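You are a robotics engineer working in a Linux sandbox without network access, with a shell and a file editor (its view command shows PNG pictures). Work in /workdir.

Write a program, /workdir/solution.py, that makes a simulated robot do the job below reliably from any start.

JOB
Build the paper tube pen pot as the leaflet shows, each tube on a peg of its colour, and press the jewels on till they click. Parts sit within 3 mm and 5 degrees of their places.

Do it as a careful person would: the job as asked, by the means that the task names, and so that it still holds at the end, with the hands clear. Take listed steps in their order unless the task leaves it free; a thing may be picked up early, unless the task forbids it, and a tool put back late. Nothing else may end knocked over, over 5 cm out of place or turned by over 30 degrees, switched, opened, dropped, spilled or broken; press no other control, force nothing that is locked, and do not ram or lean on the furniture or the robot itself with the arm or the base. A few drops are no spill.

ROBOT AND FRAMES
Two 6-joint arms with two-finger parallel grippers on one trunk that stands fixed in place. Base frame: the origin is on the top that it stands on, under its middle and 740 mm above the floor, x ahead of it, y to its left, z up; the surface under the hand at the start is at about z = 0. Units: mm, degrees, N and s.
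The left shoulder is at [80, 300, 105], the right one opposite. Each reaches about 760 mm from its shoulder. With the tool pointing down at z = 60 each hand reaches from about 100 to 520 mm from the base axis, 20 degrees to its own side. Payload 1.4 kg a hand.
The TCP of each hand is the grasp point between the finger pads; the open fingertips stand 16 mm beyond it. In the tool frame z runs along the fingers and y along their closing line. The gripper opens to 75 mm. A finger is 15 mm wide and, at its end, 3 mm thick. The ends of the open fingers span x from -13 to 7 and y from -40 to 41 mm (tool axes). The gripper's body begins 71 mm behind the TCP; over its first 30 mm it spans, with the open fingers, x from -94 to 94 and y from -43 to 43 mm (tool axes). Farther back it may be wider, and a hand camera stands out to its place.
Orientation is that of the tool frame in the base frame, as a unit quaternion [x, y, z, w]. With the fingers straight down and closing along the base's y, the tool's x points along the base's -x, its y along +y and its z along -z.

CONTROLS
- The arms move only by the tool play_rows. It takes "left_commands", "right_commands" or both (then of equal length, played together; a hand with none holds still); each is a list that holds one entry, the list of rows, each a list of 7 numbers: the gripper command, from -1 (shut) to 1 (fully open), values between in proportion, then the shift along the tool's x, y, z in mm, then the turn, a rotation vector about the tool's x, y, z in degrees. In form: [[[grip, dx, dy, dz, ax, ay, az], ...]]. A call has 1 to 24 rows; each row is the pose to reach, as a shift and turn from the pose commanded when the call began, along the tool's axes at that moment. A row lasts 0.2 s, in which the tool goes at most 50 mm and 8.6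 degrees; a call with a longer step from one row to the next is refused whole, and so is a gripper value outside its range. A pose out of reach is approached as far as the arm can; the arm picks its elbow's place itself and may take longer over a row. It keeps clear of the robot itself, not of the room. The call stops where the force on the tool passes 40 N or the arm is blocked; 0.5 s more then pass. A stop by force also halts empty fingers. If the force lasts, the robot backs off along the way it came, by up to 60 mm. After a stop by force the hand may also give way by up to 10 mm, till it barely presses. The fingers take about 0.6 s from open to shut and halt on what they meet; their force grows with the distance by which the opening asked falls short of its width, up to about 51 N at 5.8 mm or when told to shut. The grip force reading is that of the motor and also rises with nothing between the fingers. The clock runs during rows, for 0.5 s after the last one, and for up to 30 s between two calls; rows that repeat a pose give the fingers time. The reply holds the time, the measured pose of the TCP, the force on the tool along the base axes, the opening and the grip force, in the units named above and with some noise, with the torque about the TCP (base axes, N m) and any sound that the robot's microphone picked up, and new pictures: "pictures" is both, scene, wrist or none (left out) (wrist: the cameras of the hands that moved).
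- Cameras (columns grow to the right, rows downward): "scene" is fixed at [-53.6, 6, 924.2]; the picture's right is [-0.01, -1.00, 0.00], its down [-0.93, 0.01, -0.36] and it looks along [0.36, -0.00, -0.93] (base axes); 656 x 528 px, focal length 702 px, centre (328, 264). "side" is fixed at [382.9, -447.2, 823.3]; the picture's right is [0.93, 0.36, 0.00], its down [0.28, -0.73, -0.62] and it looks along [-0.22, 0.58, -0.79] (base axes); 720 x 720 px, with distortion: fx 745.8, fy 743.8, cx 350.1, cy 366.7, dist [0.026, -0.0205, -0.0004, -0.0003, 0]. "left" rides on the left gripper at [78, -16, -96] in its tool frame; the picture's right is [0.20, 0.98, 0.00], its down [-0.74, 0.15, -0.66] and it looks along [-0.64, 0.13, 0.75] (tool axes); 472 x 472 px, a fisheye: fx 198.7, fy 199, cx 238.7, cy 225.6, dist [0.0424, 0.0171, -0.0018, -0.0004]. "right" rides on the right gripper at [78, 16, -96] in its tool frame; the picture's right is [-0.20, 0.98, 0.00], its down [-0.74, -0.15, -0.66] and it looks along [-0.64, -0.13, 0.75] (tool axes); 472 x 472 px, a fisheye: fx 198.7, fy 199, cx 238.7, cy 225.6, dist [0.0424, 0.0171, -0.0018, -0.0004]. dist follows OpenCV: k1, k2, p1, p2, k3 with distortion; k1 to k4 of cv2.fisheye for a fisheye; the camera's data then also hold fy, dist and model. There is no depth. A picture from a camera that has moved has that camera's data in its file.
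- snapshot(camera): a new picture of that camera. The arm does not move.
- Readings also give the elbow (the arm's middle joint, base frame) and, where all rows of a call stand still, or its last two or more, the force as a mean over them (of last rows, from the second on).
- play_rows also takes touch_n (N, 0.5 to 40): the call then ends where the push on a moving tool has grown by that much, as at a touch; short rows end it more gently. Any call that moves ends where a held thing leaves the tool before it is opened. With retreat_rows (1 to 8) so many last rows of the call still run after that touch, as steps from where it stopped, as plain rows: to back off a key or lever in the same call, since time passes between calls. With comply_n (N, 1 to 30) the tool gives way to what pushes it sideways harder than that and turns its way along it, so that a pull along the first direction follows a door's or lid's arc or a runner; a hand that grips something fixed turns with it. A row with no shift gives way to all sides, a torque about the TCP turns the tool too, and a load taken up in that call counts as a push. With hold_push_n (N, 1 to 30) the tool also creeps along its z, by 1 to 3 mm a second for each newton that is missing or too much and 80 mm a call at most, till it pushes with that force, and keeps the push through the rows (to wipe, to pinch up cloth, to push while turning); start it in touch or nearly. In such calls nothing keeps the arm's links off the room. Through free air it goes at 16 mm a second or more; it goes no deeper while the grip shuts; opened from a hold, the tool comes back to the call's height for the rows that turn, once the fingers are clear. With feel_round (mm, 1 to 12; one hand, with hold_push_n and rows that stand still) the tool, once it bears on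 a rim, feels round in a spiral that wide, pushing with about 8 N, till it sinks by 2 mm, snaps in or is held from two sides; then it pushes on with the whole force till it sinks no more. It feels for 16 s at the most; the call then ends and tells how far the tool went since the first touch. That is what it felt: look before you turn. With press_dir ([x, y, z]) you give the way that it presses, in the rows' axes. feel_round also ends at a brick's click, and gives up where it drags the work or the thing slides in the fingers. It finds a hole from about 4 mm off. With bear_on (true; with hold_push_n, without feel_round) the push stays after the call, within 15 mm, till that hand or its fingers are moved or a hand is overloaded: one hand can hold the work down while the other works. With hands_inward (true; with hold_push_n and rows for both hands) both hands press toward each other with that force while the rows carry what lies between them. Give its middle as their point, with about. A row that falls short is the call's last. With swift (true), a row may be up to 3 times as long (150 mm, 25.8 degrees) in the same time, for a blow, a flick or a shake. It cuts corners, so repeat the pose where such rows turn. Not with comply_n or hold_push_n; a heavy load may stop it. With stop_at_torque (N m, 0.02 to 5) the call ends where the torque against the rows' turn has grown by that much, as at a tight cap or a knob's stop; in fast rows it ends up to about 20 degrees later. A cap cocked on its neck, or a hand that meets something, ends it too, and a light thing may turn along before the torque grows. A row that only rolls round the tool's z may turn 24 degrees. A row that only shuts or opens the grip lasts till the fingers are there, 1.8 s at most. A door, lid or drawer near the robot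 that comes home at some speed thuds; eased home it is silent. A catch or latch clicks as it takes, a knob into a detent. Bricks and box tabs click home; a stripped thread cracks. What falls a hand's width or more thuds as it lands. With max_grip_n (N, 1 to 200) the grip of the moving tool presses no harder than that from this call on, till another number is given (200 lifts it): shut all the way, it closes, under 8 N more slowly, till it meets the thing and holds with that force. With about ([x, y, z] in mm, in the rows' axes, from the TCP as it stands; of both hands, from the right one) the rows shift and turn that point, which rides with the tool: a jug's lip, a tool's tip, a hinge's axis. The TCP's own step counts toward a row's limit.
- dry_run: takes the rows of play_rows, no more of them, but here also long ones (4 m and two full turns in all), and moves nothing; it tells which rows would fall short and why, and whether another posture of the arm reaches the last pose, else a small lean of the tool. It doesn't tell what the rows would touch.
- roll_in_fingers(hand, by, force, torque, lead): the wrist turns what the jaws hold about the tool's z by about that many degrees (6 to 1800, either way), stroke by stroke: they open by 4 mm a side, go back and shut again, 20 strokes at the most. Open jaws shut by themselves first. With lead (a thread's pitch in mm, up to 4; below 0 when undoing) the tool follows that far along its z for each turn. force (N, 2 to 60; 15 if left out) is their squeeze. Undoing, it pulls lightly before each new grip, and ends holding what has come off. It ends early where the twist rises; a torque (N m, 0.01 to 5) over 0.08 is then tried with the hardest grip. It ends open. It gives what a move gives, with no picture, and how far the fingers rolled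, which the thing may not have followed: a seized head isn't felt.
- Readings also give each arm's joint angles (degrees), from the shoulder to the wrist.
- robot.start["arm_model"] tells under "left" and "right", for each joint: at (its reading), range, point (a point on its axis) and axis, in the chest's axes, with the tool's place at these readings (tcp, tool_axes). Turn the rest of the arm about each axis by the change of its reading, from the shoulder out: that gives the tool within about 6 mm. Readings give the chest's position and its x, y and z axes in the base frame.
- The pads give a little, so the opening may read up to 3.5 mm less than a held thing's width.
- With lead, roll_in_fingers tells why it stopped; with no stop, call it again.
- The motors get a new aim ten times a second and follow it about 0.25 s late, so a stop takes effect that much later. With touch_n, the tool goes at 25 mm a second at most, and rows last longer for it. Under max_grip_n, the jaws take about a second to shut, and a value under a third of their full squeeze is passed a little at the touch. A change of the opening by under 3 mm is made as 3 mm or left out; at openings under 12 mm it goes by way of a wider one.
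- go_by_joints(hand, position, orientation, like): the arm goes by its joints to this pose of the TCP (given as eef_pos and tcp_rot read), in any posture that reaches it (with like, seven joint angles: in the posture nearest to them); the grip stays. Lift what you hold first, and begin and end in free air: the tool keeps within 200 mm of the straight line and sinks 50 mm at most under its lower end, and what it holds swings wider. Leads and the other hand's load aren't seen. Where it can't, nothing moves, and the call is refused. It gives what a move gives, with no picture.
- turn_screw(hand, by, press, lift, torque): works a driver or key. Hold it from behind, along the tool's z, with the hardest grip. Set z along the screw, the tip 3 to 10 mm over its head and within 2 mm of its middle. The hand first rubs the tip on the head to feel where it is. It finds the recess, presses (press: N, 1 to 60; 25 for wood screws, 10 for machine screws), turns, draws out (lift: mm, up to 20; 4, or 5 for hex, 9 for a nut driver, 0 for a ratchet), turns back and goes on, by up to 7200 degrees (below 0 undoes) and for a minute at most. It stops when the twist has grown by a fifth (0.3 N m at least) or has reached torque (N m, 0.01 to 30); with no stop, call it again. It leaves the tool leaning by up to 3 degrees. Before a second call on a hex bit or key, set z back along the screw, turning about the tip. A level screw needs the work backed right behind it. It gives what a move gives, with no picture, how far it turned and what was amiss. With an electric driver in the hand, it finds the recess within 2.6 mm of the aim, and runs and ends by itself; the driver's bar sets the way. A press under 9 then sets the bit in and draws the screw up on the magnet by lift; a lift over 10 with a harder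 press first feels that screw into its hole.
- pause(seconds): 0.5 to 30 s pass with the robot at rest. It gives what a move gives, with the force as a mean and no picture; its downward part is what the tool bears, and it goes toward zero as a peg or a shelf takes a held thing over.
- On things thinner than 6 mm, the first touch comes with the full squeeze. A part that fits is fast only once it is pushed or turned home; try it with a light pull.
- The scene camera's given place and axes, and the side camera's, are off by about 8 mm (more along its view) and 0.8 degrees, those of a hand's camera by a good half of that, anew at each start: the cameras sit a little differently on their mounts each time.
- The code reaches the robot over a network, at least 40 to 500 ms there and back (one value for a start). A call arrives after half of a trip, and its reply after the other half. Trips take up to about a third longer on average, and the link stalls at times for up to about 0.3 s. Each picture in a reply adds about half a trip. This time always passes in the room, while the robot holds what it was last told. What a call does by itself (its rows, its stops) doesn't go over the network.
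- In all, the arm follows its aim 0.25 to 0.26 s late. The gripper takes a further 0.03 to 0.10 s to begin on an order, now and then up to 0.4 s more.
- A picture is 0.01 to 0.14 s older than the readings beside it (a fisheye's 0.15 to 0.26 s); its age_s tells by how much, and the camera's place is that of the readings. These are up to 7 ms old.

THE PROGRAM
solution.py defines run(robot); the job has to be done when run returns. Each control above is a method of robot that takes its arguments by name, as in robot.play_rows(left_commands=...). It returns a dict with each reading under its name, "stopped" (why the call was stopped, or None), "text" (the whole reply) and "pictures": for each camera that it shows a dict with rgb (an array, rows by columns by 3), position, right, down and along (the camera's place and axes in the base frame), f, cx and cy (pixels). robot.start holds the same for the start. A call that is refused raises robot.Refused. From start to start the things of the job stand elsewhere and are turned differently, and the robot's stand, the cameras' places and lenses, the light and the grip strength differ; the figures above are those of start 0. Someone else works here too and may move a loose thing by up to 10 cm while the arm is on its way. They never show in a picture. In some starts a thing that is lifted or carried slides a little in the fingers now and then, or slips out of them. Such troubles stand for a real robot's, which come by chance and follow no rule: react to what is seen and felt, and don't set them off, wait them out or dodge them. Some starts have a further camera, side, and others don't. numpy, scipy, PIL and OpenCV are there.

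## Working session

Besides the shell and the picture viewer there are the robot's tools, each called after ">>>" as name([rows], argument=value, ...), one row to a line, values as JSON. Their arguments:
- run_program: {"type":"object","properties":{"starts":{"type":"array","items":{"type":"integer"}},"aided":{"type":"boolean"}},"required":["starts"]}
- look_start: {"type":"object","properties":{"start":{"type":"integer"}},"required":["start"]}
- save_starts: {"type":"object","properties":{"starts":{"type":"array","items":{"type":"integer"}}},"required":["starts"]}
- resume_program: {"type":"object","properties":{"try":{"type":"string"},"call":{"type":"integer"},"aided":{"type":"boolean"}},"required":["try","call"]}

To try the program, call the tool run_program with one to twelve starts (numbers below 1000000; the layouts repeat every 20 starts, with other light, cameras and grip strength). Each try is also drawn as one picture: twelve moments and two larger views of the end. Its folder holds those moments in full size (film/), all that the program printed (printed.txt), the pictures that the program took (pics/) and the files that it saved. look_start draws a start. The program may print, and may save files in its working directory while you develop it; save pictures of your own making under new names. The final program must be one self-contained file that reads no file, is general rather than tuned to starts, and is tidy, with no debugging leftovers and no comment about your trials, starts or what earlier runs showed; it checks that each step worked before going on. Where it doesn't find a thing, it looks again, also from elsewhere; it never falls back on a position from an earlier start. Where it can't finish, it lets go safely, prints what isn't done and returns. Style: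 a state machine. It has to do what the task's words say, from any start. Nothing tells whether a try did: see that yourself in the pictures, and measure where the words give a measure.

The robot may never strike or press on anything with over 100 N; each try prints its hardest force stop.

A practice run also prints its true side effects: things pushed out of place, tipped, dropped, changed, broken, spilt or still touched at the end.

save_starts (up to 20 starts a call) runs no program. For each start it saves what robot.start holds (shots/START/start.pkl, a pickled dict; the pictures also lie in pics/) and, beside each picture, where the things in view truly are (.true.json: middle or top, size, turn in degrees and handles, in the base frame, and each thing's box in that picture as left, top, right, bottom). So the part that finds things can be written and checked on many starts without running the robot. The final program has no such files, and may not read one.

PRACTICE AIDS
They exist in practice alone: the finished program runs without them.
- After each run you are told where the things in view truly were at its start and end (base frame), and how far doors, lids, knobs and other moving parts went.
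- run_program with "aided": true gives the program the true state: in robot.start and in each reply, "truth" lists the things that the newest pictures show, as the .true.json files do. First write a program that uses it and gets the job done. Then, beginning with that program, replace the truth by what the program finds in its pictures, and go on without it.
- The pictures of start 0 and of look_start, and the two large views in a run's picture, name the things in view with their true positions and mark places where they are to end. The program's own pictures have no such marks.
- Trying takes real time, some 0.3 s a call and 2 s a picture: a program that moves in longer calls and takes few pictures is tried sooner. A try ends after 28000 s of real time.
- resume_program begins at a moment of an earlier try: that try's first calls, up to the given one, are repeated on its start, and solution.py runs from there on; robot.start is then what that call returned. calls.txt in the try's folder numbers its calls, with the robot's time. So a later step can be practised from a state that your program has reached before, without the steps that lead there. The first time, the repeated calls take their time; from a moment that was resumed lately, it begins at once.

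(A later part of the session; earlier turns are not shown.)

```bash
cd /workdir && cat p5_see.py
```

```text
# ---------------------------------------------------------------- finding the parts

def redness(c):
    return np.clip((c[..., 0] - np.maximum(c[..., 1], 0.85 * c[..., 2]) * 1.45) / (0.25 * c[..., 0] + 8), 0, 1) * np.clip(
        (c[..., 2] + 4) / (c[..., 1] + 4) * 4 - 2.4, 0, 1)


def goldness(c):
    return np.clip((np.minimum(c[..., 0] * 1.2, c[..., 1]) - c[..., 2] * 1.55) / (0.2 * c[..., 1] + 6), 0, 1)


def purpleness(c):
    return np.clip((np.minimum(c[..., 0], c[..., 2] / 1.25) - c[..., 1] * 1.02) / (0.1 * c[..., 1] + 6), 0, 1)


def blackness(c):
    return np.clip((0.4 - np.ptp(c, axis=-1) / (c.max(-1) + 10)) * 8, 0, 1) * np.clip(3 - 3.3 * c.mean(-1) / c.mean(), 0, 1)


def colour_name(samples):
    gold, purple = goldness(samples).mean(), purpleness(samples).mean()
    return "black" if max(gold, purple) < 0.25 else "gold" if gold > purple else "purple"


def hidden(view, points, posts=()):
    """Which points lie out of the picture, behind the camera's own hand or behind a post."""
    out = ~view.shows(view.project(points))
    way = points - view.eye
    far = length(way)[:, None]
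    if view.tool is not None:
        reach = np.minimum(np.arange(70.0, 175.0, 2.5), far - 1.5)
        x, y, z = np.moveaxis(apply(inverse(view.tool), view.eye + reach[..., None] * (way / far)[:, None]), -1, 0)
        back, thick = finger_at(z)
        across = np.abs(y) - view.opening / 2
        out |= ((z < 17) & (x > back - 1) & (x < FINGER_FRONT + 1)
                & (((across > 0) & (across < thick + 1.5)) | ((z < -52) & (np.abs(y) < 70)))).any(1)
    if len(posts):
        reach = np.minimum(np.arange(3.0, 200.0, 2.5), far)
        out |= (post_gaps(points[:, None] - reach[..., None] * (way / far)[:, None], posts) < 0.4).any(1)
    return out


def contour(part, place, view, posts):
    """The part's outline that the view shows: own points, and their normals in the picture."""
    lines = part.outline(apply(inverse(place), view.eye))
    lines = lines[~hidden(view, apply(place, lines[:, 0]), posts)]
    here, on = (view.project(apply(place, lines[:, 0] + k * lines[:, 1])) for k in (0, 0.1))
    return lines[:, 0], unit(on - here)[:, ::-1] * [1, -1]


def crispness(part, view, pixels, normals, wide=1.0):
    """How clearly the picture shows an edge (or a light ridge) across these pixels, from 0 to 1."""
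    if part.ridge:
        a, b, mid = (sample(view.logs, pixels + s * normals).mean(-1) for s in (2.5, -2.5, 0))
        return np.clip((mid - np.maximum(a, b)) / 0.6, 0, 1)
    a, b, c, d = (sample(view.logs, pixels + s * wide * n) for n in (normals, normals[:, ::-1] * [1, -1]) for s in (1, -1))
    return np.clip((length(a - b) - 0.7 * length(c - d)) / 0.3, 0, 1)


def rate(part, view, posts=()):
    """How well the part's outline, within a pixel or two, lies on the picture."""
    return fit(part, [view], np.array([0.7, 0.7, 0.7, 0, 0, 0]), posts=posts)[1]


def fit(part, views, spread, pivot=None, search=None, posts=()):
    """Lay the part's outline on the pictures; returns its pose and how well it lies, from 0 to 1.

    It may shift and turn by about spread (mm, degrees) along the axes of pivot; search lists such nudges to begin from.
    """
    pivot = part.pose if pivot is None else pivot
    own = inverse(pivot) @ part.pose

    def placed(x):
        return pivot @ nudged(np.eye(4), x) @ own

    x = np.zeros(6)
    if search is not None:
        rating, count = 0.0, 0
        for view in views:
            points, normals = contour(part, part.pose, view, posts)
            if len(points):
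                rating += crispness(part, view, view.project(apply(placed(search), points)), normals, 1.3).sum(1)
                count += len(points)
        x = search[np.argmax(rating / max(count, 1) - 0.03 * length(search / (np.abs(search).max(0) + 1e-6)))]
    first, spread = x, np.maximum(spread, 1e-3)
    steps = np.arange(-4, 4.1, 0.5)
    for width in (2.0, 1.5, 1.0, 0.8, 0.8):
        info, pull, shown = np.diag(spread ** -2.0), (first - x) / spread ** 2, []
        tries = placed(x + np.vstack([np.zeros(6), np.eye(6) * 0.01]))
        for view in views:
            points, normals = contour(part, tries[0], view, posts)
            if not len(points):
                continue
            pixels = view.project(apply(tries, points))
            slopes = ((pixels[1:] - pixels[0]) * normals).sum(-1).T / 0.01
            profile = sample(view.smooth, pixels[0][:, None] + steps[:, None] * normals[:, None])
            if part.ridge:
                signal = np.maximum(profile.mean(-1) - np.median(profile.mean(-1), 1)[:, None], 0)[:, 1:-1]
            else:
                signal = length(profile[:, 2:] - profile[:, :-2])
            peaks = (signal[:, 1:-1] >= signal[:, 2:]) & (signal[:, 1:-1] > signal[:, :-2])
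            merit = peaks * np.sqrt(signal[:, 1:-1]) * np.exp(-(steps[2:-2] / width) ** 2 / 4)
            k, rows = merit.argmax(1) + 1, np.arange(len(points))
            before, peak, after = (signal[rows, k + i] for i in (-1, 0, 1))
            miss = steps[k + 1] + 0.25 * (after - before) / np.maximum(2 * peak - before - after, 1e-3)
            strength = np.clip(peak / (0.15 * profile.mean((1, 2)) + 6) - 0.25, 0, 1) * (merit.max(1) > 0)
            weight = strength / (1 + (miss / (0.7 * width)) ** 2) ** 2 * (1.0 if view.sure else 0.1)
            info, pull = info + slopes.T * weight @ slopes, pull + slopes.T @ (weight * miss)
            shown.append(crispness(part, view, pixels[0], normals))
        if not shown:
            return part.pose, 0.0
        x = x + np.linalg.solve(info, pull)
    shown = np.concatenate(shown)
    return placed(x), shown.sum() / max(len(shown), 20)


class Hold:
    """How a part sits in the fingers, and how crisp each point of its outline looked there."""

    USUAL = np.array([4, 4, 5, 10, 10, 10.0])

    def __init__(self, part, view, posts):
        self.part, self.pose = part, inverse(view.tool) @ part.pose
        self.points, self.normals = contour(part, part.pose, view, ())
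        points = apply(part.pose, self.points)
        self.crisp = np.where(hidden(view, points, posts), 0.7, crispness(part, view, view.project(points), self.normals, 1.3))

    def slide(self, view, posts):
        """The part's pose that explains the picture best, and by how much it beats the known one."""
        part, pads = self.part, view.tool @ PADS
        places = pads @ nudged(np.eye(4), part.slides) @ inverse(PADS) @ self.pose
        seen = ~hidden(view, apply(view.tool @ self.pose, self.points), posts)
        pixels, normals, crisp = view.project(apply(places, self.points[seen])), self.normals[seen], self.crisp[seen]
        telling = np.minimum((pixels * normals).sum(-1).std(0), 3)
        size = length(part.slides / self.USUAL)
        rating = np.minimum(crispness(part, view, pixels, normals, 1.3), crisp) @ telling / max(telling @ crisp, 30) - size / 20
        return places[rating.argmax()], rating.max() - rating[size < 0.45].max()


class Level:
    """Pictures laid on a level plane over the mat, a mm to the pixel."""

    CORNER = np.array([MAT_U[0] - 20, MAT_V[0] - 20])
    SIZE = (int(LEAFLET_U - CORNER[0]), int(-2 * CORNER[1]))

    def __init__(self, views, z):
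        self.z = z
        points = grid(*(c + np.arange(0, n + 3, 4) for c, n in zip(self.CORNER, self.SIZE)), [z])
        shape = (len(np.arange(0, self.SIZE[0] + 3, 4)), -1)
        fine = np.stack(np.meshgrid(*(np.arange(n) / 4 for n in self.SIZE), indexing="ij")[::-1], -1)
        self.images, self.weights = [], []
        for view in views:
            pixels = sample(np.float32(view.project(points).reshape(*shape, 2)), fine)
            steep = (view.eye[2] - z) / length(points - view.eye)
            sharp = np.clip(view.focal[0] * steep / length(points - view.eye) - 0.3, 0, 1)
            self.images.append(sample(view.smooth, pixels))
            self.weights.append(sample(np.float32(sharp.reshape(shape)), fine) * view.shows(pixels)
                                * (sample(view.hand_mask(), pixels) == 0))

    @staticmethod
    def round(image, radius, count):
        """The image shifted to each of count points on a circle."""
        return np.array([cv2.warpAffine(image, np.float32([[1, 0, -v], [0, 1, -u]]), image.shape[1::-1],
                                        borderMode=cv2.BORDER_REPLICATE) for u, v, _ in circle(radius, 0, count)])

    def peaks(self, ratings, least, apart, weights=None):
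        """The places where the pictures' mean rating peaks, the best first."""
        weights = np.array(self.weights if weights is None else weights)
        rating = np.float32((np.array(ratings) * weights).sum(0) / (weights.sum(0) + 0.1))
        found = []
        while rating.max() > least and len(found) < 30:
            at = np.unravel_index(rating.argmax(), rating.shape)
            found.append((np.r_[self.CORNER + at, self.z], rating.max()))
            cv2.circle(rating, (int(at[1]), int(at[0])), apart, 0, -1)
        return found


def spot_tubes(views, foot):
    """Where upright tubes may be: light rings round dark bores."""
    level, ratings = Level(views, foot + TUBE_LEN), []
    for image in level.images:
        light = np.log(image.max(2) + 8)
        rise = level.round(light, (TUBE_R + TUBE_BORE) / 2, 16) - level.round(light, TUBE_BORE - 2.5, 16)
        ratings.append(np.maximum(np.sort(np.clip(rise / 0.4, -1, 1), 0)[1:10].mean(0), 0))
    return level.peaks(ratings, 0.2, 16)


def spot_rims(views):
    """Where the rim may be: an even ring that stands out from what lies in and round it."""
    level, ratings, weights = Level(views, MAT_Z + RIM_HIGH), [], []
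    for image, weight in zip(level.images, level.weights):
        logs, seen = np.log(cv2.GaussianBlur(image, (0, 0), 1) + 12), level.round(weight, 40, 16)
        edges = [length(level.round(logs, r + 2, 16) - level.round(logs, r - 2, 16)) for r in (RIM_HOLE, RIM_R + 2.5)]
        plate = level.round(np.float32(~is_mat_blue(image)), 34, 16) * level.round(np.float32(~is_mat_blue(image)), 47, 16)
        ratings.append((np.clip(np.minimum(*edges) / 0.3, 0, 1) * plate * seen).sum(0) / (seen.sum(0) + 1e-3))
        weights.append(seen.mean(0) * ((seen > 0).mean(0) > 0.5))
    return level.peaks(ratings, 0.45, 40, weights)


def spot_jewels(views):
    """Where jewels may be: small red spots with no red round them."""
    level, ratings = Level(views, MAT_Z + 12), []
    for image in level.images:
        red = cv2.GaussianBlur(np.float32(redness(image)), (0, 0), 3)
        ratings.append(red - np.sort(level.round(red, 17, 12), 0)[-3])
    return level.peaks(ratings, 0.15, 15)


def spot_dividers(views):
    """Where the upright divider may be: gold at every height, also above the tubes."""
    levels = [Level(views, MAT_Z + CARD_LEN - k) for k in (6, 20, 45, 70)]
    gold = np.array([[goldness(image) for image in level.images] for level in levels]).min(0)
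    weights = np.array([level.weights for level in levels]).min(0) > 0
    return levels[0].peaks([cv2.GaussianBlur(np.float32(g), (0, 0), 2) for g in gold], 0.3, 30, weights)


def spot_strays(views, colour, posts):
    """Poses in which a tube of this colour may lie or lean: lines through free space that all pictures show so."""
    axes = np.arange(MAT_U[0] - 60, LEAFLET_U, 5), span(MAT_V[1] + 60, 5), MAT_Z + np.arange(0, 115, 5)
    points, tint, count = grid(*axes), 0.0, 0.7
    for view in views:
        pixels = view.project(points)
        seen = view.shows(pixels) & (sample(view.hand_mask(), pixels) == 0)
        image = {"gold": goldness, "black": blackness, "purple": purpleness}[colour](view.smooth)
        tint, count = tint + seen * sample(np.float32(image), pixels), count + seen
    free = (post_gaps(points, posts) > 4) & (points[:, 2] > MAT_Z)
    field, free = (k.reshape([len(a) for a in axes]) for k in (tint / count, free))
    field = (field - gaussian_filter(field, 3.5)) * free
    middles = points[np.argsort(-field.ravel())[:3000]]
    slants = grid(np.arange(0, 360, 10), [0, 10, 20, 32, 45, 58, 70, 80, 90])
    turns = turn(slants[:, :1] * UP) @ turn(slants[:, 1:] * [0, 1, 0])
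    rating = 0.0
    for along in np.linspace(-40, 40, 9):
        at = np.round((middles[:, None] + along * turns[:, :, 2] - points[0]) / 5).astype(int)
        rating += field[tuple(np.moveaxis(np.clip(at, 0, np.array(field.shape) - 1), -1, 0))] / 9
    for _ in range(12):
        m, t = np.unravel_index(rating.argmax(), rating.shape)
        if rating[m, t] > 0.15:
            yield pose(middles[m], turns[t]) @ pose(-TUBE_LEN / 2 * UP)
        rating[length((middles - middles[m]) @ turns[t] * [1, 1, 0.4]) < 15] = 0


def refit(part, views, reach, posts=()):
    """Fit a part that stands on its own, within reach of where it is thought to be; returns how well it lies."""
    shifts = span(reach, max(1.0, reach / 8))
    search = np.unique(nudges(x=shifts, y=shifts, rz=span(4, 2)) * part.free, axis=0)
    part.pose, quality = fit(part, views, 2 * part.free, search=search, posts=posts)
    return quality


def refit_top(card, views):
    """Fit the divider in the pot by its top alone, where the gold ends; returns how clearly pictures of its face show it."""
    top = card.pose @ pose(CARD_LEN * UP)
    corners = np.array([[0, -1, -12], [0, -1, 0], [0, 1, 0], [0, 1, -12]]) * [0, CARD_HALF, 1]
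    edge = np.vstack([stretch(a, b, int(length(b - a) / 2.5)) for a, b in zip(corners[:-1], corners[1:])])
    steps = np.array([-3.2, -2, -0.8, 0.8, 2, 3.2])
    band = (edge[:, 0] + steps[:, None, None] * np.cross(edge[:, 1], [1, 0, 0])).reshape(-1, 3)
    places, rating, weight = top @ nudged(np.eye(4), card.misfits), 0.0, 0.0
    for view in views:
        facing = unit(apply(inverse(top), view.eye))[0]
        gold = goldness(view.colours(apply(places, band - [np.sign(facing) * CARD_THICK / 2, 0, 0])))
        rating += facing ** 2 * gold.reshape(len(places), len(steps), -1).mean(2) @ np.sign(steps) / 3
        weight += facing ** 2
    card.pose = places[rating.argmax()] @ pose(-CARD_LEN * UP)
    return rating.max() / max(weight, 0.2)


def seen_colour(views, points, normals, posts=()):
    """The colour of a surface, from the pictures that face it."""
    samples = [view.colours(points[~hidden(view, points, posts) & ((unit(view.eye - points) * normals).sum(1) > 0.3)])
               for view in views]
    samples = np.vstack(samples)
    return colour_name(samples) if len(samples) > 5 else None


def tube_colour(tube, views, posts=()):
    sides = circle(1, 0, 16)
    points = np.vstack([circle((TUBE_R + TUBE_BORE) / 2, TUBE_LEN, 16)] + [TUBE_R * sides + z * UP for z in (84, 76)])
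    normals = np.vstack([np.tile(UP, (16, 1)), sides, sides])
    return seen_colour(views, apply(tube.pose, points), normals @ tube.pose[:3, :3].T, posts)


def find_base(views):
    """The base with its pegs' colours, its slot along its own y; None if it isn't seen."""
    base = Base(pose([0, 0, MAT_Z]))
    quality = refit(base, views, 6)
    cap = np.vstack([circle(2, 0, 6), circle(4.5, -3, 12)]) + (PEG_Z - BASE_Z) * UP
    normals = unit(np.vstack([np.tile(UP, (6, 1)), circle(1, 0.5, 12)]))
    base.peg_colours = [seen_colour(views, peg + cap, normals) for peg in base.pegs()]
    if base.peg_colours[0] == base.peg_colours[-1] == "gold":
        base.pose, base.peg_colours = base.pose @ spun(90.0), base.peg_colours[3:] + base.peg_colours[:3]
    return base if quality > 0.08 and all(base.peg_colours.count(c) == 4 for c in COLOURS) else None


def find_tubes(views, posts):
    """The tubes that stand beside the base, then those on it, the clearest first; posts() tells what may hide them."""
    for foot in (MAT_Z, BASE_Z):
        for spot, _ in spot_tubes(views, foot):
            tube = Tube(pose(spot - TUBE_LEN * UP))
            if (np.abs(spot[:2]).max() < BASE_HALF) == (foot == BASE_Z) and refit(tube, views, 2, posts()) > 0.66:
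                tube.colour = tube_colour(tube, views, posts())
                if tube.colour:
                    yield tube


def find_stray(views, colour, posts):
    """The tube of this colour that has fallen somewhere; None if it isn't seen."""
    best, least = None, 0.74
    for place in spot_strays(views, colour, posts):
        tube = Tube(place, colour)
        for reach in (9.0, 5.0, 2.5):
            shifts, turns = span(reach, reach / 2), span(reach, reach)
            tube.pose, quality = fit(tube, views, np.array([2, 2, 3, 3, 3, 0]), tube.pose @ pose(TUBE_LEN / 2 * UP),
                                     nudges(x=shifts, y=shifts, z=shifts, rx=turns, ry=turns), posts)
        if quality > least and post_gaps(tube.middle[None], posts)[0] > 2:
            best, least = tube, quality
        if least > 0.85:
            break
    return best


def find_rims(views, posts):
    for spot, _ in spot_rims(views):
        rim = Rim(pose(spot - RIM_HIGH * UP))
        if np.abs(spot[:2]).max() > BASE_HALF + 30 and refit(rim, views, 4, posts()) > 0.55:
            turn_to_studs(rim, views)
            yield rim


def find_dividers(views, posts):
    for spot, _ in spot_dividers(views):
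        card = Divider(pose([*spot[:2], MAT_Z]))
        tries = []
        for angle in np.arange(0, 180, 15.0):
            card.pose = pose([*spot[:2], MAT_Z]) @ spun(angle)
            tries.append(fit(card, views, np.array([2, 2, 0, 0, 0, 3]), search=nudges(x=span(12, 2), y=span(26, 2)),
                             posts=posts()))
        card.pose, quality = max(tries, key=lambda t: t[1])
        if quality > 0.55:
            yield card


def find_jewels(views, posts):
    for spot, _ in spot_jewels(views):
        jewel = Jewel(pose([*spot[:2], MAT_Z]))
        if refit(jewel, views, 4, posts()) > 0.4:
            yield jewel


def turn_to_studs(rim, views, most=45.0, free=(0, 1, 2, 3), posts=()):
    """Turn the rim's pose about its axis so that its free studs lie on those in the pictures, if these show any."""
    angles = span(most, 0.25)
    studs = STUDS[list(free)] + 2 * UP
    patch = np.vstack([[0, 0, 0], circle(1.2, 0, 6), circle(2.4, 0, 8)])
    rating, count = np.zeros(len(angles)), np.zeros(len(angles))
    for view in views:
        places = apply(rim.pose @ spun(angles), studs)
        seen = ~hidden(view, places.reshape(-1, 3), posts).reshape(places.shape[:2])
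        on, by = (view.colours(places[:, :, None] + k @ rim.pose[:3, :3].T) for k in (patch, circle(7, -2, 8)))
        yellow = [np.log((c[..., 0] + c[..., 1] + 20) / (2 * c[..., 2] + 20)) for c in (on, by)]
        rating += (np.clip(yellow[0].mean(-1) - np.median(yellow[1], -1), -0.2, 1) * seen).sum(1)
        count += seen.sum(1)
    rating /= np.maximum(count, 1) + 0.5
    near = np.abs(angles - angles[rating.argmax()]) < 6
    weight = np.maximum(rating - 0.5 * rating.max(), 0) * near + 1e-9
    if rating.max() > 0.12:
        rim.pose = rim.pose @ spun(angles @ weight / weight.sum())
    return rating.max()
```

```bash
cd /workdir && sed -n 1,330p p7_states.py
```

```text
class Plan:
    """Which arm takes a part how, where the part goes, and how it sits in the fingers.

    A tight plan only gets the part out of a narrow place and sets it down where there is room.
    """

    def __init__(self, cost, arm, part, grip, lift, tight=False):
        self.cost, self.arm, self.part, self.grip, self.lift, self.tight = cost, arm, part, grip, lift, tight
        self.opening = part.narrow if tight else part.opening
        self.home, self.seat, self.turn = part.pose, None, 0.0
        self.hold = self.held = None
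        self.slid, self.tries = False, 0

    def over(self, height):
        """The tool's pose this far up the way out from the grip."""
        tool = self.part.pose @ self.grip
        return shifted(tool, height * (way_out(tool) if self.tight else UP))


def way_out(tools):
    """The steepest way up along the pads' faces."""
    return unit(UP - tools[..., 2:3, 1] * tools[..., :3, 1])


def line_cost(space, tools, heights, margin=2.5):
    """The cost of going the way out from each tool pose."""
    flat = tools.reshape(-1, 4, 4)
    total = np.zeros(len(flat))
    for height in sorted(heights, reverse=True):
        live = np.isfinite(total)
        if live.any():
            cost = space.cost(shifted(flat[live], height * way_out(flat[live])), 8.0 if height == max(heights) else margin)
            total[live] = np.maximum(total[live], cost)
    return total.reshape(tools.shape[:-2])


def sight_cost(space, tools, spots):
    """A cost for tool poses from which something stands before these spots."""
    spots, eyes = spots[..., None, :], (tools @ space.arm.mount)[..., None, :3, 3]
    sight = spots + np.linspace(0.1, 0.6, 11)[:, None] * (eyes - spots)
    return np.clip(2 - post_gaps(sight, space.posts).min(-1) / 4, 0, 3)


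class Handling(Cell):
    """The moves and looks that the states are made of."""

    def __init__(self, robot):
        super().__init__(robot)
        self.plan, self.filled, self.shunned, self.cleared = None, {}, [], []

    def steps_left(self):
        """The leaflet's steps that aren't done: each its kind of part, the colour and the free seats."""
        steps = [(Tube, c, [i for i in range(12) if self.base.peg_colours[i] == c]) for c in COLOURS]
        steps += [(Rim, None, [0]), (Divider, None, [0]), (Jewel, None, range(4))]
        steps = [(kind, colour, [i for i in seats if (kind, i) not in self.filled]) for kind, colour, seats in steps]
        return [step for step in steps if step[2]]

    def free_seats(self):
        return self.steps_left()[0][2]

    def seat_pose(self, kind, seat):
        if kind is Tube:
            return pose(self.base.pegs()[seat])
        if kind is Jewel:
            return pose(self.filled[Rim, 0].studs()[seat])
        return shifted(self.base.pose, (BASE_Z - MAT_Z + (kind is Rim) * (TUBE_LEN - RIM_COLLAR)) * UP)

    def target(self):
        """Where the held part is to go: to its seat, or with none, back to where it stood."""
        plan = self.plan
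        return (plan.home if plan.seat is None else self.seat_pose(type(plan.part), plan.seat)) @ spun(plan.turn)

    def height(self):
        return self.plan.part.spot[2] - self.target()[2, 3]

    def tool_for(self, height, aside=0.0):
        """The tool's pose that holds the part at this height over its target, and this far outside it."""
        target = self.target()
        outward = unit((target[:3, 3] - self.base.spot) * [1, 1, 0])
        return shifted(target, height * UP + aside * outward) @ inverse(self.plan.held)

    def identify(self, views):
        """Bring the list of loose parts up to date with these pictures."""
        self.parts = [part for part in self.parts if part.placed or (
            not isinstance(part, Divider) and refit(part, views, 2, self.posts([part])) > 0.66)]
        for kind, find, count in ((Tube, find_tubes, 12), (Divider, find_dividers, 1), (Rim, find_rims, 1),
                                  (Jewel, find_jewels, 4)):
            for part in find(views, self.posts) if len(self.some(kind)) < count else ():
                if len(self.some(kind)) < count and all(length((part.spot - p.spot)[:2]) > 15 for p in self.some(kind)):
                    self.parts.append(part)
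        for colour in COLOURS:
            if sum(tube.colour == colour for tube in self.some(Tube)) < 4:
                self.parts += filter(None, [find_stray(views, colour, self.posts())])

    # -- planning

    def dislike(self, tools):
        """A cost for tool poses like those with which this step has failed."""
        eyes = apply(tools, [[80, 0, -100]])[..., 0, :]
        return sum(3 * np.exp(-(length(eyes - apply(t, [80, 0, -100])) / 45) ** 2) for t in self.shunned)

    def put_costs(self, arm, parts, seats, ways, leeway=0.0):
        """For each seat, the cost of setting a part down on it with each of these tool poses (the part's frame)."""
        kind = type(parts[0])
        space = self.space(arm, kind.width + 13, parts + self.some(Rim) * (kind is Jewel))
        space.leeway = leeway
        places = np.array([self.seat_pose(kind, seat) for seat in seats]).reshape(-1, *[1] * (ways.ndim - 2), 4, 4)
        tools = places @ ways
        costs = line_cost(space, tools, kind.drop) + self.dislike(tools)
        return costs + sight_cost(space, tools, places[..., :3, 3]) if kind is Jewel else costs

    def take_costs(self, arm, part, ways, opening, lift, margin=2.5):
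        """The cost of taking a part with each of these tool poses (the part's frame)."""
        space, tools = self.space(arm, opening, [part]), part.pose @ ways
        costs = line_cost(space, tools, lift, margin) + self.dislike(tools)
        return costs + sight_cost(space, tools, part.spot + 6 * UP) if isinstance(part, Jewel) else costs

    def weigh(self, arm, parts, seats, lift):
        """The best way for this arm to bring one of the parts to one of the seats."""
        kind = type(parts[0])
        ways = spun(kind.turns)[:, None] @ kind.grips
        bias = np.abs(np.degrees(np.arccos(-kind.grips[:, 2, 2])) - kind.pitch[0]) / kind.pitch[1]
        takes = np.array([self.take_costs(arm, part, ways, kind.opening, lift) for part in parts])
        takes[[part.fallen for part in parts]] = np.inf
        total = takes.min((0, 1)) + self.put_costs(arm, parts, seats, ways).min((0, 1)) + bias
        g = total.argmin()
        p, t = np.unravel_index(takes[..., g].argmin(), takes.shape[:2])
        return Plan(total[g], arm, parts[p], ways[t, g], lift)

    def resting_places(self, arm, part):
        """Poses on the mat with room all round; a fallen tube may also lie across before the robot, handy to stand up."""
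        spots = grid(np.arange(30, 190, 30), span(180, 30), [MAT_Z])
        room = np.min([post_gaps(spots, self.posts([part])), length(spots[:, :2]) - 85]
                      + [length(spots - other.middle) - 80 for other in self.parts if other.fallen and other is not part], 0)
        spots = pose(spots[room >= min(30 + length(part.balls[:, :2]).max() + part.balls[0, 3], np.sort(room)[-6])])
        if part.fallen and isinstance(part, Tube):
            lying = spots @ spun(arm.ahead) @ pose([0, TUBE_LEN / 2, TUBE_R], turn([90, 0, 0]))
            spots = np.vstack([spots, lying])[:, None] @ part.ends
        return (spots[..., None, :, :] @ spun(part.turns)).reshape(-1, 4, 4)

    def rest_costs(self, arm, part, homes, ways, heights):
        """For each of these tool poses (the part's frame), the cost of setting the part down in each of the homes."""
        costs = line_cost(self.space(arm, part.width + 13, [part]), homes @ ways[:, None], heights)
        return costs + length(homes[:, :2, 3] - [130, 0]) / 150 + 15 * (np.abs(homes[:, 2, 2]) < 0.5)

    def weigh_tight(self, arm, part):
        """The way with the most room for this arm to get a part out of a narrow place, or a fallen tube on its feet."""
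        ways, homes = part.tight_grips(), self.chance.permutation(self.resting_places(arm, part))[:300]
        bias = self.rest_costs(arm, part, homes, ways[0], part.lift[:-1]).min(1) / 2 + 4 * (part.pose @ ways)[..., 2, 2]
        for lift, margin in [(lift, m) for m in (3.5, 2.0, 0.7, -1.0) for lift in (part.lift, part.lift[:-1])]:
            costs = self.take_costs(arm, part, ways, part.narrow, lift, margin) + bias - 2 * margin
            if np.isfinite(costs.min()):
                break
        return Plan(costs.min(), arm, part, ways.reshape(-1, 4, 4)[costs.argmin()], lift, tight=True)

    def make_room(self, parts):
        """A tight plan for one of these parts, or else for a loose tube that may be in its way."""
        others = [tube for tube in self.some(Tube) if not tube.placed and tube not in parts + self.cleared]
        others.sort(key=lambda tube: length(tube.spot - parts[0].middle))
        for group in [parts] + [[tube] for tube in others[:2]]:
            plan = min((self.weigh_tight(arm, part) for arm in self.arms for part in group), key=lambda p: p.cost)
            if np.isfinite(plan.cost):
                self.cleared.append(plan.part)
                break
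        return plan

    # -- looking

    def resight(self, part, views):
        """Make sure that a loose part still stands where it stood, and refine its place."""
        posts = self.posts([part])
        if min(refit(part, views, 4, posts), rate(part, views[-1], posts)) < 0.45:
            raise Trouble(f"the {part.name} isn't where it was")
        if isinstance(part, Rim):
            turn_to_studs(part, views, 10)

    def holds(self):
        plan = self.plan
        return plan.arm.shut and abs(plan.arm.opening + 1 - plan.part.width) < min(3.5, plan.part.width / 2)

    def watch(self, view, clear=True):
        """Find how the part sits in the fingers now; only clear of the pot does a picture tell a slide for sure."""
        plan = self.plan
        part, posts = plan.part, self.posts([plan.part])
        if not self.holds():
            raise Trouble(f"the {part.name} left the fingers")
        part.pose = view.tool @ plan.hold.pose
        other, gain = plan.hold.slide(view, posts)
        slid = gain > 0.06 and (clear or isinstance(part, Rim))
        if gain > 0.16 and not slid:
            raise Trouble(f"the {part.name} seems to have slid in the fingers")
        part.pose = other if slid else part.pose
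        found = fit(part, [view], part.play * (1 + slid), view.tool @ PADS, posts=posts)[0]
        if length(apply(found, part.balls[:, :3]) - apply(part.pose, part.balls[:, :3])).max() > 0.5:
            part.pose = found
        if isinstance(part, Rim):
            turn_to_studs(part, [view], 15)
        if slid:
            plan.hold, plan.slid = Hold(part, view, posts), True
        plan.held = inverse(view.tool) @ part.pose

    def follow_base(self, view):
        """The base has a little play between its stops; one picture corrects its place only in part."""
        base = self.base
        found = fit(base, [view], 0.5 * base.free, posts=self.posts([base]))[0]
        base.pose = nudged(base.pose, 0.3 * gap(base.pose, found))

    def follow_rim(self, view):
        """Find the rim on the pot, and by its bare studs, while the held jewel hides none, how it is turned."""
        rim = self.filled[Rim, 0]
        rim.pose = shifted(rim.pose, (self.seat_pose(Rim, 0)[2, 3] - rim.spot[2]) * UP)
        posts = self.posts([self.base, rim] + self.some(Tube))
        if refit(rim, [view], 3, posts) < 0.4:
            raise Trouble("the rim isn't seen on the pot")
        if self.height() > 13:
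            turn_to_studs(rim, [view], 10, self.free_seats(), self.posts([self.base, rim, self.plan.part] + self.some(Tube)))

    def follow_crown(self, view):
        """Find the rim with its jewels; returns its right pose, and how far that lies off for a jewel at the worst."""
        rim = self.filled[Rim, 0]
        crown = Crown(rim, {self.plan.seat} | {seat for kind, seat in self.filled if kind is Jewel})
        if refit(crown, [view], 3, self.filled[Divider, 0].posts()) > 0.4:
            rim.pose = crown.pose
        rights = [gap(rim.pose, self.seat_pose(Rim, 0) @ spun(a)) * [1, 1, 0, 0, 0, 1] for a in rim.turns]
        right = nudged(rim.pose, min(rights, key=length))
        return right, length(apply(right, STUDS) - rim.studs()).max()

    def look(self, view):
        self.watch(view, clear=False)
        if isinstance(self.plan.part, Jewel) and self.plan.seat is not None and not self.plan.arm.clicked:
            self.follow_rim(view)

    def find_placed(self, views):
        """Fit the part that was let go; returns how well its outline lies and whether it is in its place."""
        part = self.plan.part
        part.pose = self.target()
        if isinstance(part, Divider):
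            return refit_top(part, views), self.height() < 5
        part.pose, quality = fit(part, views, np.array([0.7, 0.7, 3, 0.5, 0.5, 0.5]), search=part.misfits,
                                 posts=self.posts([part]))
        if isinstance(part, Rim):
            turn_to_studs(part, views, 15)
        miss = gap(self.target(), part.pose)
        return quality, isinstance(part, Jewel) or (length(miss[:2]) < 2.6 and miss[2] < 3 and length(miss[3:]) < 3.5)

    # -- moving

    def settle(self, arm, goal, within=0.8, **options):
        """Move to goal(view), looking anew after each move, till the tool is there."""
        target = goal(None)
        for _ in range(5):
            why = arm.go([target], **options)
            if why:
                raise Trouble(f"the {arm.name} hand was stopped: {why}")
            target = goal(arm.see())
            miss = gap(arm.tool, target)
            if length(miss[:3] * [1, 1, 0.6]) < within and length(miss[3:]) < 0.8:
                break

    def bring(self, height, aside=0.0):
        """Carry the part through free air to this height over its target."""
        plan = self.plan
        load = np.c_[apply(plan.held, plan.part.balls[:, :3]), plan.part.balls[:, 3]]
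        self.travel(plan.arm, self.tool_for(height, aside), self.space(plan.arm, None, [plan.part], load))
        view = plan.arm.see()
        self.watch(view)
        return view

    def hover(self, height, aside=0.0, within=0.8, offset=(0, 0, 0)):
        def goal(view):
            if view:
                self.look(view)
            return shifted(self.tool_for(height, aside), offset)

        self.settle(self.plan.arm, goal, within, speed=15, touch_n=8)

    def sink(self, height, touch=6.0, speed=4.0, offset=(0, 0, 0)):
        """Lower the part to this height over its target; returns the height at which it has stopped."""
        arm = self.plan.arm
        arm.go([shifted(self.tool_for(height), offset)], speed=speed, touch_n=touch)
        self.look(arm.see())
        return self.height()

    def press(self, arm):
        """Press straight down, harder by steps till a click is heard, and ease off."""
        give, pressed = arm.chain.give(arm.read), 0
        while not arm.clicked and pressed < 42 and arm.reading("contact_force")[2] < 29:
            step = 6 if pressed else 12
            if arm.play([nudged(arm.read, step * give)], speed=3, rest=3, look=False, slack=30):
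                pressed = 0
                break
            pressed += step
        arm.play([nudged(arm.read, -pressed * give)], speed=5, slack=30)

    def let_go(self):
        plan = self.plan
        plan.arm.play([], opening=plan.part.width + 13, rest=3, look=False)
        plan.hold = plan.held = None
        plan.arm.go([shifted(plan.arm.tool, 20 * UP), shifted(plan.arm.tool, 45 * UP)], speed=12)

    @staticmethod
    def rise(arm):
        """Take the hand up, clear of the parts if its reach allows."""
        tools = shifted(arm.tool, np.arange(10.0, 150, 10)[:, None] * way_out(arm.tool))
        reach = np.cumprod(arm.posture(tools)[0] > 1).astype(bool) & (tools[:, 2, 3] < 260)
        if reach.any():
            arm.go(tools[reach][-1:], speed=20)


class Job(Handling):
    """The state machine: each state is a method that returns the next one, or raises Trouble."""

    PATIENCE = 9

    def __init__(self, robot):
        super().__init__(robot)
        self.failures, self.trouble = 0, None

    def work(self, state):
        while state:
            try:
                state = state()
            except (Trouble, self.robot.Refused, np.linalg.LinAlgError) as trouble:
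                self.failures += 1
                if self.failures <= self.PATIENCE:
                    self.trouble, state = trouble, self.recover
                else:
                    state = {1: self.give_up, 2: self.finish}.get(self.failures - self.PATIENCE, self.report)
```

```bash
cd /workdir && sed -n 330,640p p7_states.py; cat ex3.py; cat tests.py; cat dev_solution.py
```

```text
                    state = {1: self.give_up, 2: self.finish}.get(self.failures - self.PATIENCE, self.report)

    def begin(self):
        """Find the mat with the fixed cameras."""
        found = {c: find_mat(self.snapshot(c)) for c in ("scene", "side") if c in self.robot.start["pictures"]}
        found = {camera: poses for camera, poses in found.items() if poses}
        if not found:
            raise Trouble("the mat isn't seen")
        mats = [mat for mat, _ in found.values()]
        apart = gap(mats[0], mats[-1])
        mat = nudged(mats[0], apart / 2 * (length(apart) < 35))
        self.arms = [Arm(self.robot, name, mat) for name in ("left", "right")]
        self.fixed = dict([(camera, eye) for camera, (_, eye) in found.items()][:1])
        return self.survey

    def survey(self):
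        """Calibrate the hands' cameras and find the kit."""
        views = []
        for arm in self.arms:
            views += self.calibrate(arm, 30.0 * bool(self.failures))
            self.park(arm)
        views += self.overview()
        self.base = find_base(views)
        if self.base is None:
            raise Trouble("the pot's base isn't seen")
        self.identify(views)
        self.fixtures += [post(t.spot, t.spot, 7, MAT_Z + 30) for t in self.some(Tube)]
        for card in self.some(Divider):
            self.fixtures += [post(*apply(card.pose, [[x, -18, 0], [x, 18, 0]]), 4, MAT_Z + 22) for x in (-4, 4)]
        return self.choose

    def search(self):
        """Look for the loose parts anew."""
        views, self.plan = [], None
        for arm in sorted(self.arms, key=lambda a: length(a.tool[:2, 3])):
            self.park(self.other(arm))
            views += self.look_over(arm, arm.see, 30.0)
            self.park(arm)
        views += self.overview()
        refit(self.base, views, 3, self.posts([self.base]))
        self.identify(views)
        return self.choose

    def choose(self):
        """Pick the next part, the arm and the grip."""
        if not self.steps_left():
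            return self.finish
        kind, colour, seats = self.steps_left()[0]
        parts = [part for part in self.some(kind) if part.colour == colour and not part.placed]
        parts = [part for part in parts if length(apply(part.pose, part.balls[:, :3])[:, :2]).min() < BASE_HALF] or parts
        last, self.plan = self.plan and self.plan.arm, None
        if not parts:
            raise Trouble(f"no {kind.name} for this step is seen")
        plans = [self.weigh(arm, parts, seats, kind.lift) for arm in self.arms]
        if last and min(p.cost for p in plans) > 5:
            self.park(last)
            plans = [self.weigh(arm, parts, seats, kind.lift) for arm in self.arms]
        if not np.isfinite(min(p.cost for p in plans)):
            plans = [self.weigh(arm, parts, seats, kind.lift[:-1]) for arm in self.arms]
        plan = min(plans, key=lambda p: p.cost + 1.0 * (p.arm is not last))
        if not np.isfinite(plan.cost) and kind is not Divider and self.failures < self.PATIENCE:
            self.failures += 1
            plan = self.make_room(parts)
        if not np.isfinite(plan.cost):
            raise Trouble(f"no arm can bring a {kind.name} to its place")
        self.park(self.other(plan.arm))
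        self.plan = plan
        return self.approach

    def approach(self):
        """Bring the open fingers over the part."""
        plan = self.plan
        arm, part = plan.arm, plan.part
        top = min(plan.lift[-1], 62) if isinstance(part, Tube) and not part.fallen else plan.lift[-1]
        top = top if plan.seat is None else 45
        if arm.opening > plan.opening + 12:
            arm.play([], opening=plan.opening, rest=3, look=False)
        self.travel(arm, plan.over(top), self.space(arm, max(arm.opening, plan.opening)), opening=plan.opening)
        views = [arm.see()]
        self.resight(part, views)

        def above(view):
            if view:
                self.resight(part, views + [view])
            return plan.over(height)

        for height, within in ((min(70, top), 2.0), (30, 1.0), (15, 0.8)) if plan.tight else ((30, 2.0),):
            self.settle(arm, above, within, speed=25, **{"touch_n": 10} if plan.tight else {})
        return self.grasp

    def grasp(self):
        """Close the fingers on the part, and lift it unless it is only to be set right in its seat."""
        plan = self.plan
        arm, part, posts = plan.arm, plan.part, self.posts([plan.part])

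        def onto(view):
            if view and rate(part, view, posts) < 0.3:
                raise Trouble(f"the {part.name} isn't between the fingers")
            return plan.over(0)

        self.settle(arm, onto, 1.2, speed=8, touch_n=10)
        arm.play([], opening=0, rest=3, max_grip_n=part.squeeze)
        view, arm.clicked = arm.see(), part.placed
        if not self.holds():
            raise Trouble(f"the fingers missed the {part.name}")
        refit(part, [view], 3, posts)
        plan.hold = Hold(part, view, posts)
        plan.held = plan.hold.pose
        if plan.seat is not None:
            return self.fitting()
        plan.home = part.pose
        arm.go([shifted(arm.tool, plan.over(h)[:3, 3] - plan.over(0)[:3, 3]) for h in plan.lift[1:]], speed=20)
        self.watch(arm.see())
        return self.put_down if plan.tight else self.carry

    def carry(self):
        """Bring the part over the free seat that suits the arm best."""
        plan = self.plan
        part, seats, held = plan.part, self.free_seats(), plan.held
        if plan.slid and part.regrip and self.failures < 3:
            raise BadGrip(f"the {part.name} slid in the fingers")
        for leeway in (0.0, 1.0, 2.0):
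            costs = self.put_costs(plan.arm, [part], seats, spun(part.turns) @ inverse(held), leeway)
            if np.isfinite(costs.min()):
                break
        else:
            self.shunned.append(plan.home @ plan.grip)
            raise BadGrip(f"the {part.name} sits too askew in the fingers")
        s, t = np.unravel_index(costs.argmin(), costs.shape)
        plan.seat, plan.turn, hold = seats[s], part.turns[t], plan.hold
        view = self.bring(part.drop[-1], 7 * isinstance(part, Tube))
        self.follow_base(view)
        return self.fitting() if plan.hold is hold else self.carry

    def fitting(self):
        states = {Tube: self.slip_on, Rim: self.lay_on, Divider: self.feed_in, Jewel: self.press_on}
        return self.true_up if self.plan.part.placed else states[type(self.plan.part)]

    def slip_on(self):
        """Slip the tube over its peg, far enough for the peg to guide it home."""
        if self.height() > 60:
            self.hover(100, 7, 3.0)
            self.hover(50, 7, 4.0)
        for offset in np.vstack([np.zeros((2, 3)), circle(2, 0, 3)]):
            self.hover(41, 0, 1.2, offset)
            if self.sink(20, offset=offset) < 27:
                if self.plan.tries:
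                    self.sink(10, offset=offset)
                return self.release
        raise Trouble("the tube doesn't go on its peg")

    def lay_on(self):
        """Lay the rim on the tubes, its collar between them, allowing for how it shifts as it touches."""
        self.hover(13)
        offset = np.zeros(3)
        for within in (1.4, 1.4, 1.8, 2.2):
            self.hover(3, offset=offset)
            self.sink(-1.5, offset=offset)
            miss = gap(self.plan.part.pose, self.target())
            if length(miss[:3] * [1, 1, 0.7]) < within and length(miss[3:]) < 2:
                return self.release
            offset = np.clip(offset + miss[:3] * [0.4, 0.4, 0], -1.2, 1.2)
        raise Trouble("the rim doesn't sit on the tubes")

    def feed_in(self):
        """Feed the divider down through the rim's hole."""
        ahead = unit(-self.plan.arm.tool[:3, 0] * [1, 1, 0])
        for along in (-0.7, -0.7, -3, 1.5):
            if self.height() > 50:
                self.hover(110, within=1.0, offset=along * ahead)
                self.sink(42, offset=along * ahead)
        if self.height() > 50:
            raise Trouble("the divider doesn't go through the rim")
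        return self.slide_in

    def slide_in(self):
        """Feel for the slot, and slide the divider far enough into it to drop home."""
        for offset in [(0, 0), (0, 0), (-2.5, 0), (2.5, 0), (0, -2), (0, 2)] @ self.base.pose[:3, :2].T:
            self.hover(42, within=1.0, offset=offset)
            if self.sink(-1, offset=offset) < 13:
                return self.release
        self.hover(42)
        self.hover(110, within=3.0)
        raise Trouble("the divider doesn't go in its slot")

    def press_on(self):
        """Set the jewel on its stud, feeling for it ahead, back and aside, and press till it clicks."""
        arm = self.plan.arm
        ahead = unit(-arm.tool[:3, 0] * [1, 1, 0])
        spots = np.array([(0.2, 0), (0.2, 0), (1.4, 0), (-1, 0), (0.2, 1.2), (0.2, -1.2), (2.6, 0), (-2.2, 0)])
        for k, offset in enumerate(spots @ [ahead, np.cross(UP, ahead)]):
            if k % 2 == 0:
                self.hover(16, within=1.5)
            self.hover(7.5, within=0.6, offset=offset)
            if self.sink(0, 4, 2, offset) < 2.6:
                self.press(arm)
            if arm.clicked:
                return self.true_up
        raise Trouble("the jewel doesn't click on")

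    def true_up(self):
        """The jewel is fast on the rim: by it, set the rim right on the tubes."""
        arm, rim = self.plan.arm, self.filled[Rim, 0]
        last = sum(len(seats) for _, _, seats in self.steps_left()) < 2
        for within in (0.9, 0.9, 1.1, 1.3, 1.5) if last else (1.8, 2.0, 2.2):
            right, miss = self.follow_crown(arm.see())
            if miss < within:
                break
            arm.go([right @ inverse(rim.pose) @ arm.tool], speed=2, rest=3, touch_n=8)
            rim.pose = right
        return self.release

    def release(self):
        self.let_go()
        return self.check

    def check(self):
        """See that the part is in its place, from up to three sides; if it is a little off, take hold of it again."""
        plan = self.plan
        arm, part, views = plan.arm, plan.part, [plan.arm.see()]
        crooked = arm.clicked and self.follow_crown(views[0])[1] > 1.5
        while True:
            quality, right = self.find_placed(views)
            if quality > (0.35 if arm.clicked else 0.55) and right:
                part.placed, self.filled[type(part), plan.seat] = True, part
                self.failures, self.shunned, self.cleared = 0, [], []
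                if self.steps_left() or not crooked:
                    return self.choose
                break
            if len(views) == 3 or not self.peer(arm, part.spot, shun=views):
                break
            views.append(arm.see())
        if quality > 0.55 and plan.tries < 4:
            plan.tries += 1
            return self.approach
        if part.placed:
            return self.finish
        raise Trouble(f"the {part.name} isn't in its place")

    def put_down(self):
        """Set the part down where there is room; after a bad grip, any but a jewel goes back to where it stood."""
        plan = self.plan
        arm, part, plan.seat, plan.turn = plan.arm, plan.part, None, 0.0
        if plan.tight or isinstance(part, Jewel):
            homes, heights = self.resting_places(arm, part), part.lift[:-1]
        else:
            homes, heights = plan.home @ spun(part.turns), plan.lift
        costs = self.rest_costs(arm, part, homes, inverse(plan.held)[None], heights)
        if np.isfinite(costs.min()):
            plan.home = homes[costs.argmin()]
            self.bring(heights[-1])
            self.hover(40, within=1.5)
            self.sink(-2, 5)
        else:
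            plan.held = inverse(plan.grip)
            self.shunned.append(plan.home @ plan.grip)
            self.travel(arm, self.tool_for(plan.lift[-1]), self.space(arm, None, [part]))
            arm.go([self.tool_for(0)], speed=8, touch_n=5)
        self.let_go()
        part.pose = max(plan.home @ part.ends, key=lambda t: t[2, 2])
        return self.finish if self.failures > self.PATIENCE else self.search if isinstance(part, Divider) else self.choose

    def recover(self):
        """After trouble: try again with the part that is held, or else look for the parts anew."""
        plan = self.plan
        if plan is None:
            return self.search if self.base else self.survey if self.arms else self.begin
        arm, part = plan.arm, plan.part
        if plan.hold and self.holds():
            if isinstance(part, Jewel) and arm.clicked:
                return self.release
            if not isinstance(self.trouble, BadGrip):
                self.shunned.append(arm.tool)
            plan.tries += 1
            self.rise(arm)
            self.watch(arm.see())
            return self.put_down if isinstance(self.trouble, BadGrip) or plan.tight or plan.tries > 2 else self.carry
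        self.shunned.append(part.pose @ plan.grip)
        arm.play([], opening=plan.opening, rest=2, look=False)
        plan.hold = plan.held = None
        self.rise(arm)
        return self.search

    def give_up(self):
        plan = self.plan
        if plan and plan.hold and self.holds() and not plan.arm.clicked:
            self.rise(plan.arm)
            return self.put_down
        return self.finish

    def finish(self):
        """Leave the work with empty hands."""
        plan = self.plan
        if plan and plan.arm.shut:
            plan.arm.go([shifted(plan.arm.tool, (MAT_Z + 10 - plan.arm.tool[2, 3]) * UP)], speed=8, touch_n=4)
            self.let_go()
            self.rise(plan.arm)
        for arm in sorted(self.arms, key=lambda a: -length(a.tool[:2, 3])):
            self.park(arm)
        return self.report

    def report(self):
        left = [f"{len(seats)} {colour + ' ' if colour else ''}{kind.name}" for kind, colour, seats in self.steps_left()
                ] if self.base else ["everything"]
        print(f"Not done: {', '.join(left)} ({self.trouble})." if left else "The pen pot is built.")


def run(robot):
    job = Job(robot)
    job.work(job.begin)
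from pot import *
import pot, pickle, time, traceback
np.set_printoptions(suppress=True,linewidth=220,precision=1)
LOG=[]; OUT=[]; J=[None]; T=[0]; N=[0]; SNAP={}; MOVES=[]; STATE=['']; T0=time.process_time()
def say(*a): OUT.append(f'{T[0]:.0f}s #{N[0]} '+' '.join(map(str,a)))
def keep(tag,v,*extra):
    w=copy.copy(v); w.rgb=cv2.imencode('.png',v.rgb.astype(np.uint8))[1]; w.smooth=w.logs=None; w.call=N[0]; LOG.append((tag,w,None,None)+extra)
def dump():
    say('cpu',round(time.process_time()-T0))
    pickle.dump(LOG,open('log.pkl','wb')); pickle.dump(SNAP,open('snap.pkl','wb')); pickle.dump(MOVES,open('moves.pkl','wb')); open('out.txt','w').write('\n'.join(OUT)+'\n')
class P(pickle.Pickler):
    def persistent_id(self,o):
        if o is ROBOT[0]: return 'robot'
        if isinstance(o,dict) and 'rgb' in o: return 'picture'
class U(pickle.Unpickler):
    def persistent_load(self,k): return ROBOT[0] if k=='robot' else None
ROBOT=[None]
def snap(j,state):
    import io
    b=io.BytesIO(); P(b).dump(j); SNAP[N[0]]=(state,b.getvalue())
def restore(robot,folder,call):
    import io
    ROBOT[0]=robot
    state,b=pickle.load(open(f'/workdir/runs/{folder}/snap.pkl','rb'))[call]
    j=U(io.BytesIO(b)).load(); J[0]=j; N[0]=call
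    for a in j.arms:
        d=a.drift
        if not hasattr(d,'stand'):
            k=d.SPREAD*(d.weights@d.terms); d.hand=nudged(np.eye(4),k[9:15]); d.stand=nudged(pose(d.MIDDLE),k[15:])@pose(-d.MIDDLE)
    return j,state
def spy(robot):
    ROBOT[0]=robot
    play,shot=robot.play_rows,robot.snapshot
    def f(**k):
        r=play(**k); T[0]=r['time_s']; N[0]+=1
        x=[l[:150] for l in r['text'].split('\n') if not l.startswith(('left_','right_','chest','time','left joints','right joints','head pan','stops so far'))]
        n='left' if 'left_commands' in k else 'right'
        MOVES.append((N[0],STATE[0],n,k,{a:b for a,b in r.items() if a!='pictures'}))
        if x or STATE[0]=='press_on' and k['pictures']=='none': say('   TEXT',x,r[n+'_contact_force'])
        return r
    def g(**k):
        N[0]+=1; return shot(**k)
    robot.play_rows,robot.snapshot=f,g
    see=Arm.posed
    def s(self,*a,**k):
        v=see(self,*a,**k); j=J[0]; p=j.plan
        v.read=self.read; v.arm=self.name
        keep(STATE[0],v,copy.deepcopy((j.base,j.parts,j.fixtures)),j.parts.index(p.part) if p and p.part in j.parts else None,p and p.held)
        if not v.sure: say('   grid lost',len(LOG)-1)
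        return v
    Arm.posed=s
    sc=Cell.overview
    def s2(self):
        vs=sc(self); j=J[0]
        for v in vs: keep('scene',v,copy.deepcopy((j.base,j.parts,j.fixtures)),None,None)
        return vs
    Cell.overview=s2
    def wrapm(name,after,cls=Handling):
        old=getattr(cls,name)
        def g(self,*a,**k):
            pre=self.plan and self.plan.held
            r=old(self,*a,**k); after(self,pre,r,a); return r
        setattr(cls,name,g)
    sl=Hold.slide
    def sl2(self,view,posts):
        r=sl(self,view,posts); GAIN[0]=r[1]; return r
    Hold.slide=sl2
    def aw(j,pre,r,a):
        p=j.plan; st=j.target()
        say(f'    watch v{len(LOG)-1} d={gap(pre,p.held)} gain={GAIN[0]:.2f}{" SLID" if p.slid else ""} op={p.arm.opening} off={p.part.spot-st[:3,3]} tilt={p.part.tilt:.1f} F={p.arm.reading("contact_force")}')
    wrapm('watch',aw)
    def ar(j,pre,r,a): say('      rim',gap(j.seat_pose(Rim,0),j.filled[Rim,0].pose),'off',j.plan.part.spot-j.seat_pose(Jewel,j.plan.seat)[:3,3])
    wrapm('follow_rim',ar)
    def ac(j,pre,r,a): say(f'      crown v{len(LOG)-1}',gap(r[0],j.filled[Rim,0].pose),'miss',r[1].round(1))
    wrapm('follow_crown',ac)
    def ap(j,pre,r,a): say(f'  placed v{len(LOG)-1}',gap(j.target(),j.plan.part.pose),round(r[0],2),r[1])
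    wrapm('find_placed',ap)
    for name in [n for n in STATES if hasattr(Job,n)]:
        def mk(name):
            old=getattr(Job,name)
            def g(self):
                STATE[0]=name
                if name in SNAPS: snap(self,name)
                if name in HOOK: HOOK[name](self)
                try: r=old(self)
                except Exception as e:
                    say('TROUBLE in',name,repr(e),f'v{len(LOG)-1}'); raise
                p=self.plan
                if name in ('survey','search'): say(name,[(x.name[0],x.colour and x.colour[0]) for x in self.parts if x.name!='tube'],len(self.some(Tube)),f'v{len(LOG)-1}')
                if name=='choose' and p and r==self.approach:
                    t=p.part.pose@p.grip; c=self.space(p.arm)._polar(t)
                    say(f'CHOOSE {p.arm.name} {p.part.colour or ""} {p.part.name} at {p.part.spot[:2]} cost {p.cost:.1f} rel {c[3]:.0f} pitch {-c[4]:.0f}')
                if name=='carry': say(f'  carry seat {p.seat} turn {p.turn}')
                if name in ('put_down','recover','give_up'): say('STATE',name,'->',r.__name__)
                return r
            g.__name__=name
            setattr(Job,name,g)
        mk(name)
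    init=Job.__init__
    def i2(self,*a,**k): J[0]=self; self.plan=None; init(self,*a,**k)
    Job.__init__=i2
GAIN=[0]; HOOK={}
STATES=('begin','survey','choose','approach','grasp','carry','slip_on','lay_on','feed_in','slide_in','press_on','release','check','finish','recover','search','true_up','inspect','give_up','put_down','report')
SNAPS=('choose','search','recover','lay_on','feed_in','slide_in','press_on','inspect','carry','finish')
def dev(robot,go):
    spy(robot)
    try: go(robot)
    except Exception: say(traceback.format_exc()[-900:]); print(traceback.format_exc()[-120:])
    finally: dump()
def resume(robot,folder,call):
    j,state=restore(robot,folder,call); j.work(getattr(j,state))
# dev only: resume tests keyed by the moment they begin at
from drops import *
import glob
class Stop(BaseException): pass
def where(robot,folders):
    for f in folders:
        S=pickle.load(open(f'/workdir/runs/{f}/snap.pkl','rb'))
        for m in pickle.load(open(f'/workdir/runs/{f}/moves.pkl','rb')):
            if m[0] in S and abs(m[4]['time_s']-robot.start['time_s'])<.06 and np.allclose(m[4]['left_eef_pos'],robot.start['left_eef_pos'],atol=.5): return f,m[0]
def droptest(robot,cases):
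    f,call=where(robot,{c[0] for c in cases}); dropper(robot); DROP['at']=cases[f,call]; first=[]
    def hook(j):
        step=j.steps_left()[0][:2] if j.steps_left() else None
        first.append(step)
        if step!=first[0]: raise Stop
    HOOK['choose']=hook
    try: dev(robot,lambda r: resume(r,f,call))
    except Stop: pass
import sys
sys.path.insert(0,'/workdir')
from ex3 import *
def run(robot):
    dev(robot,pot.run)
```

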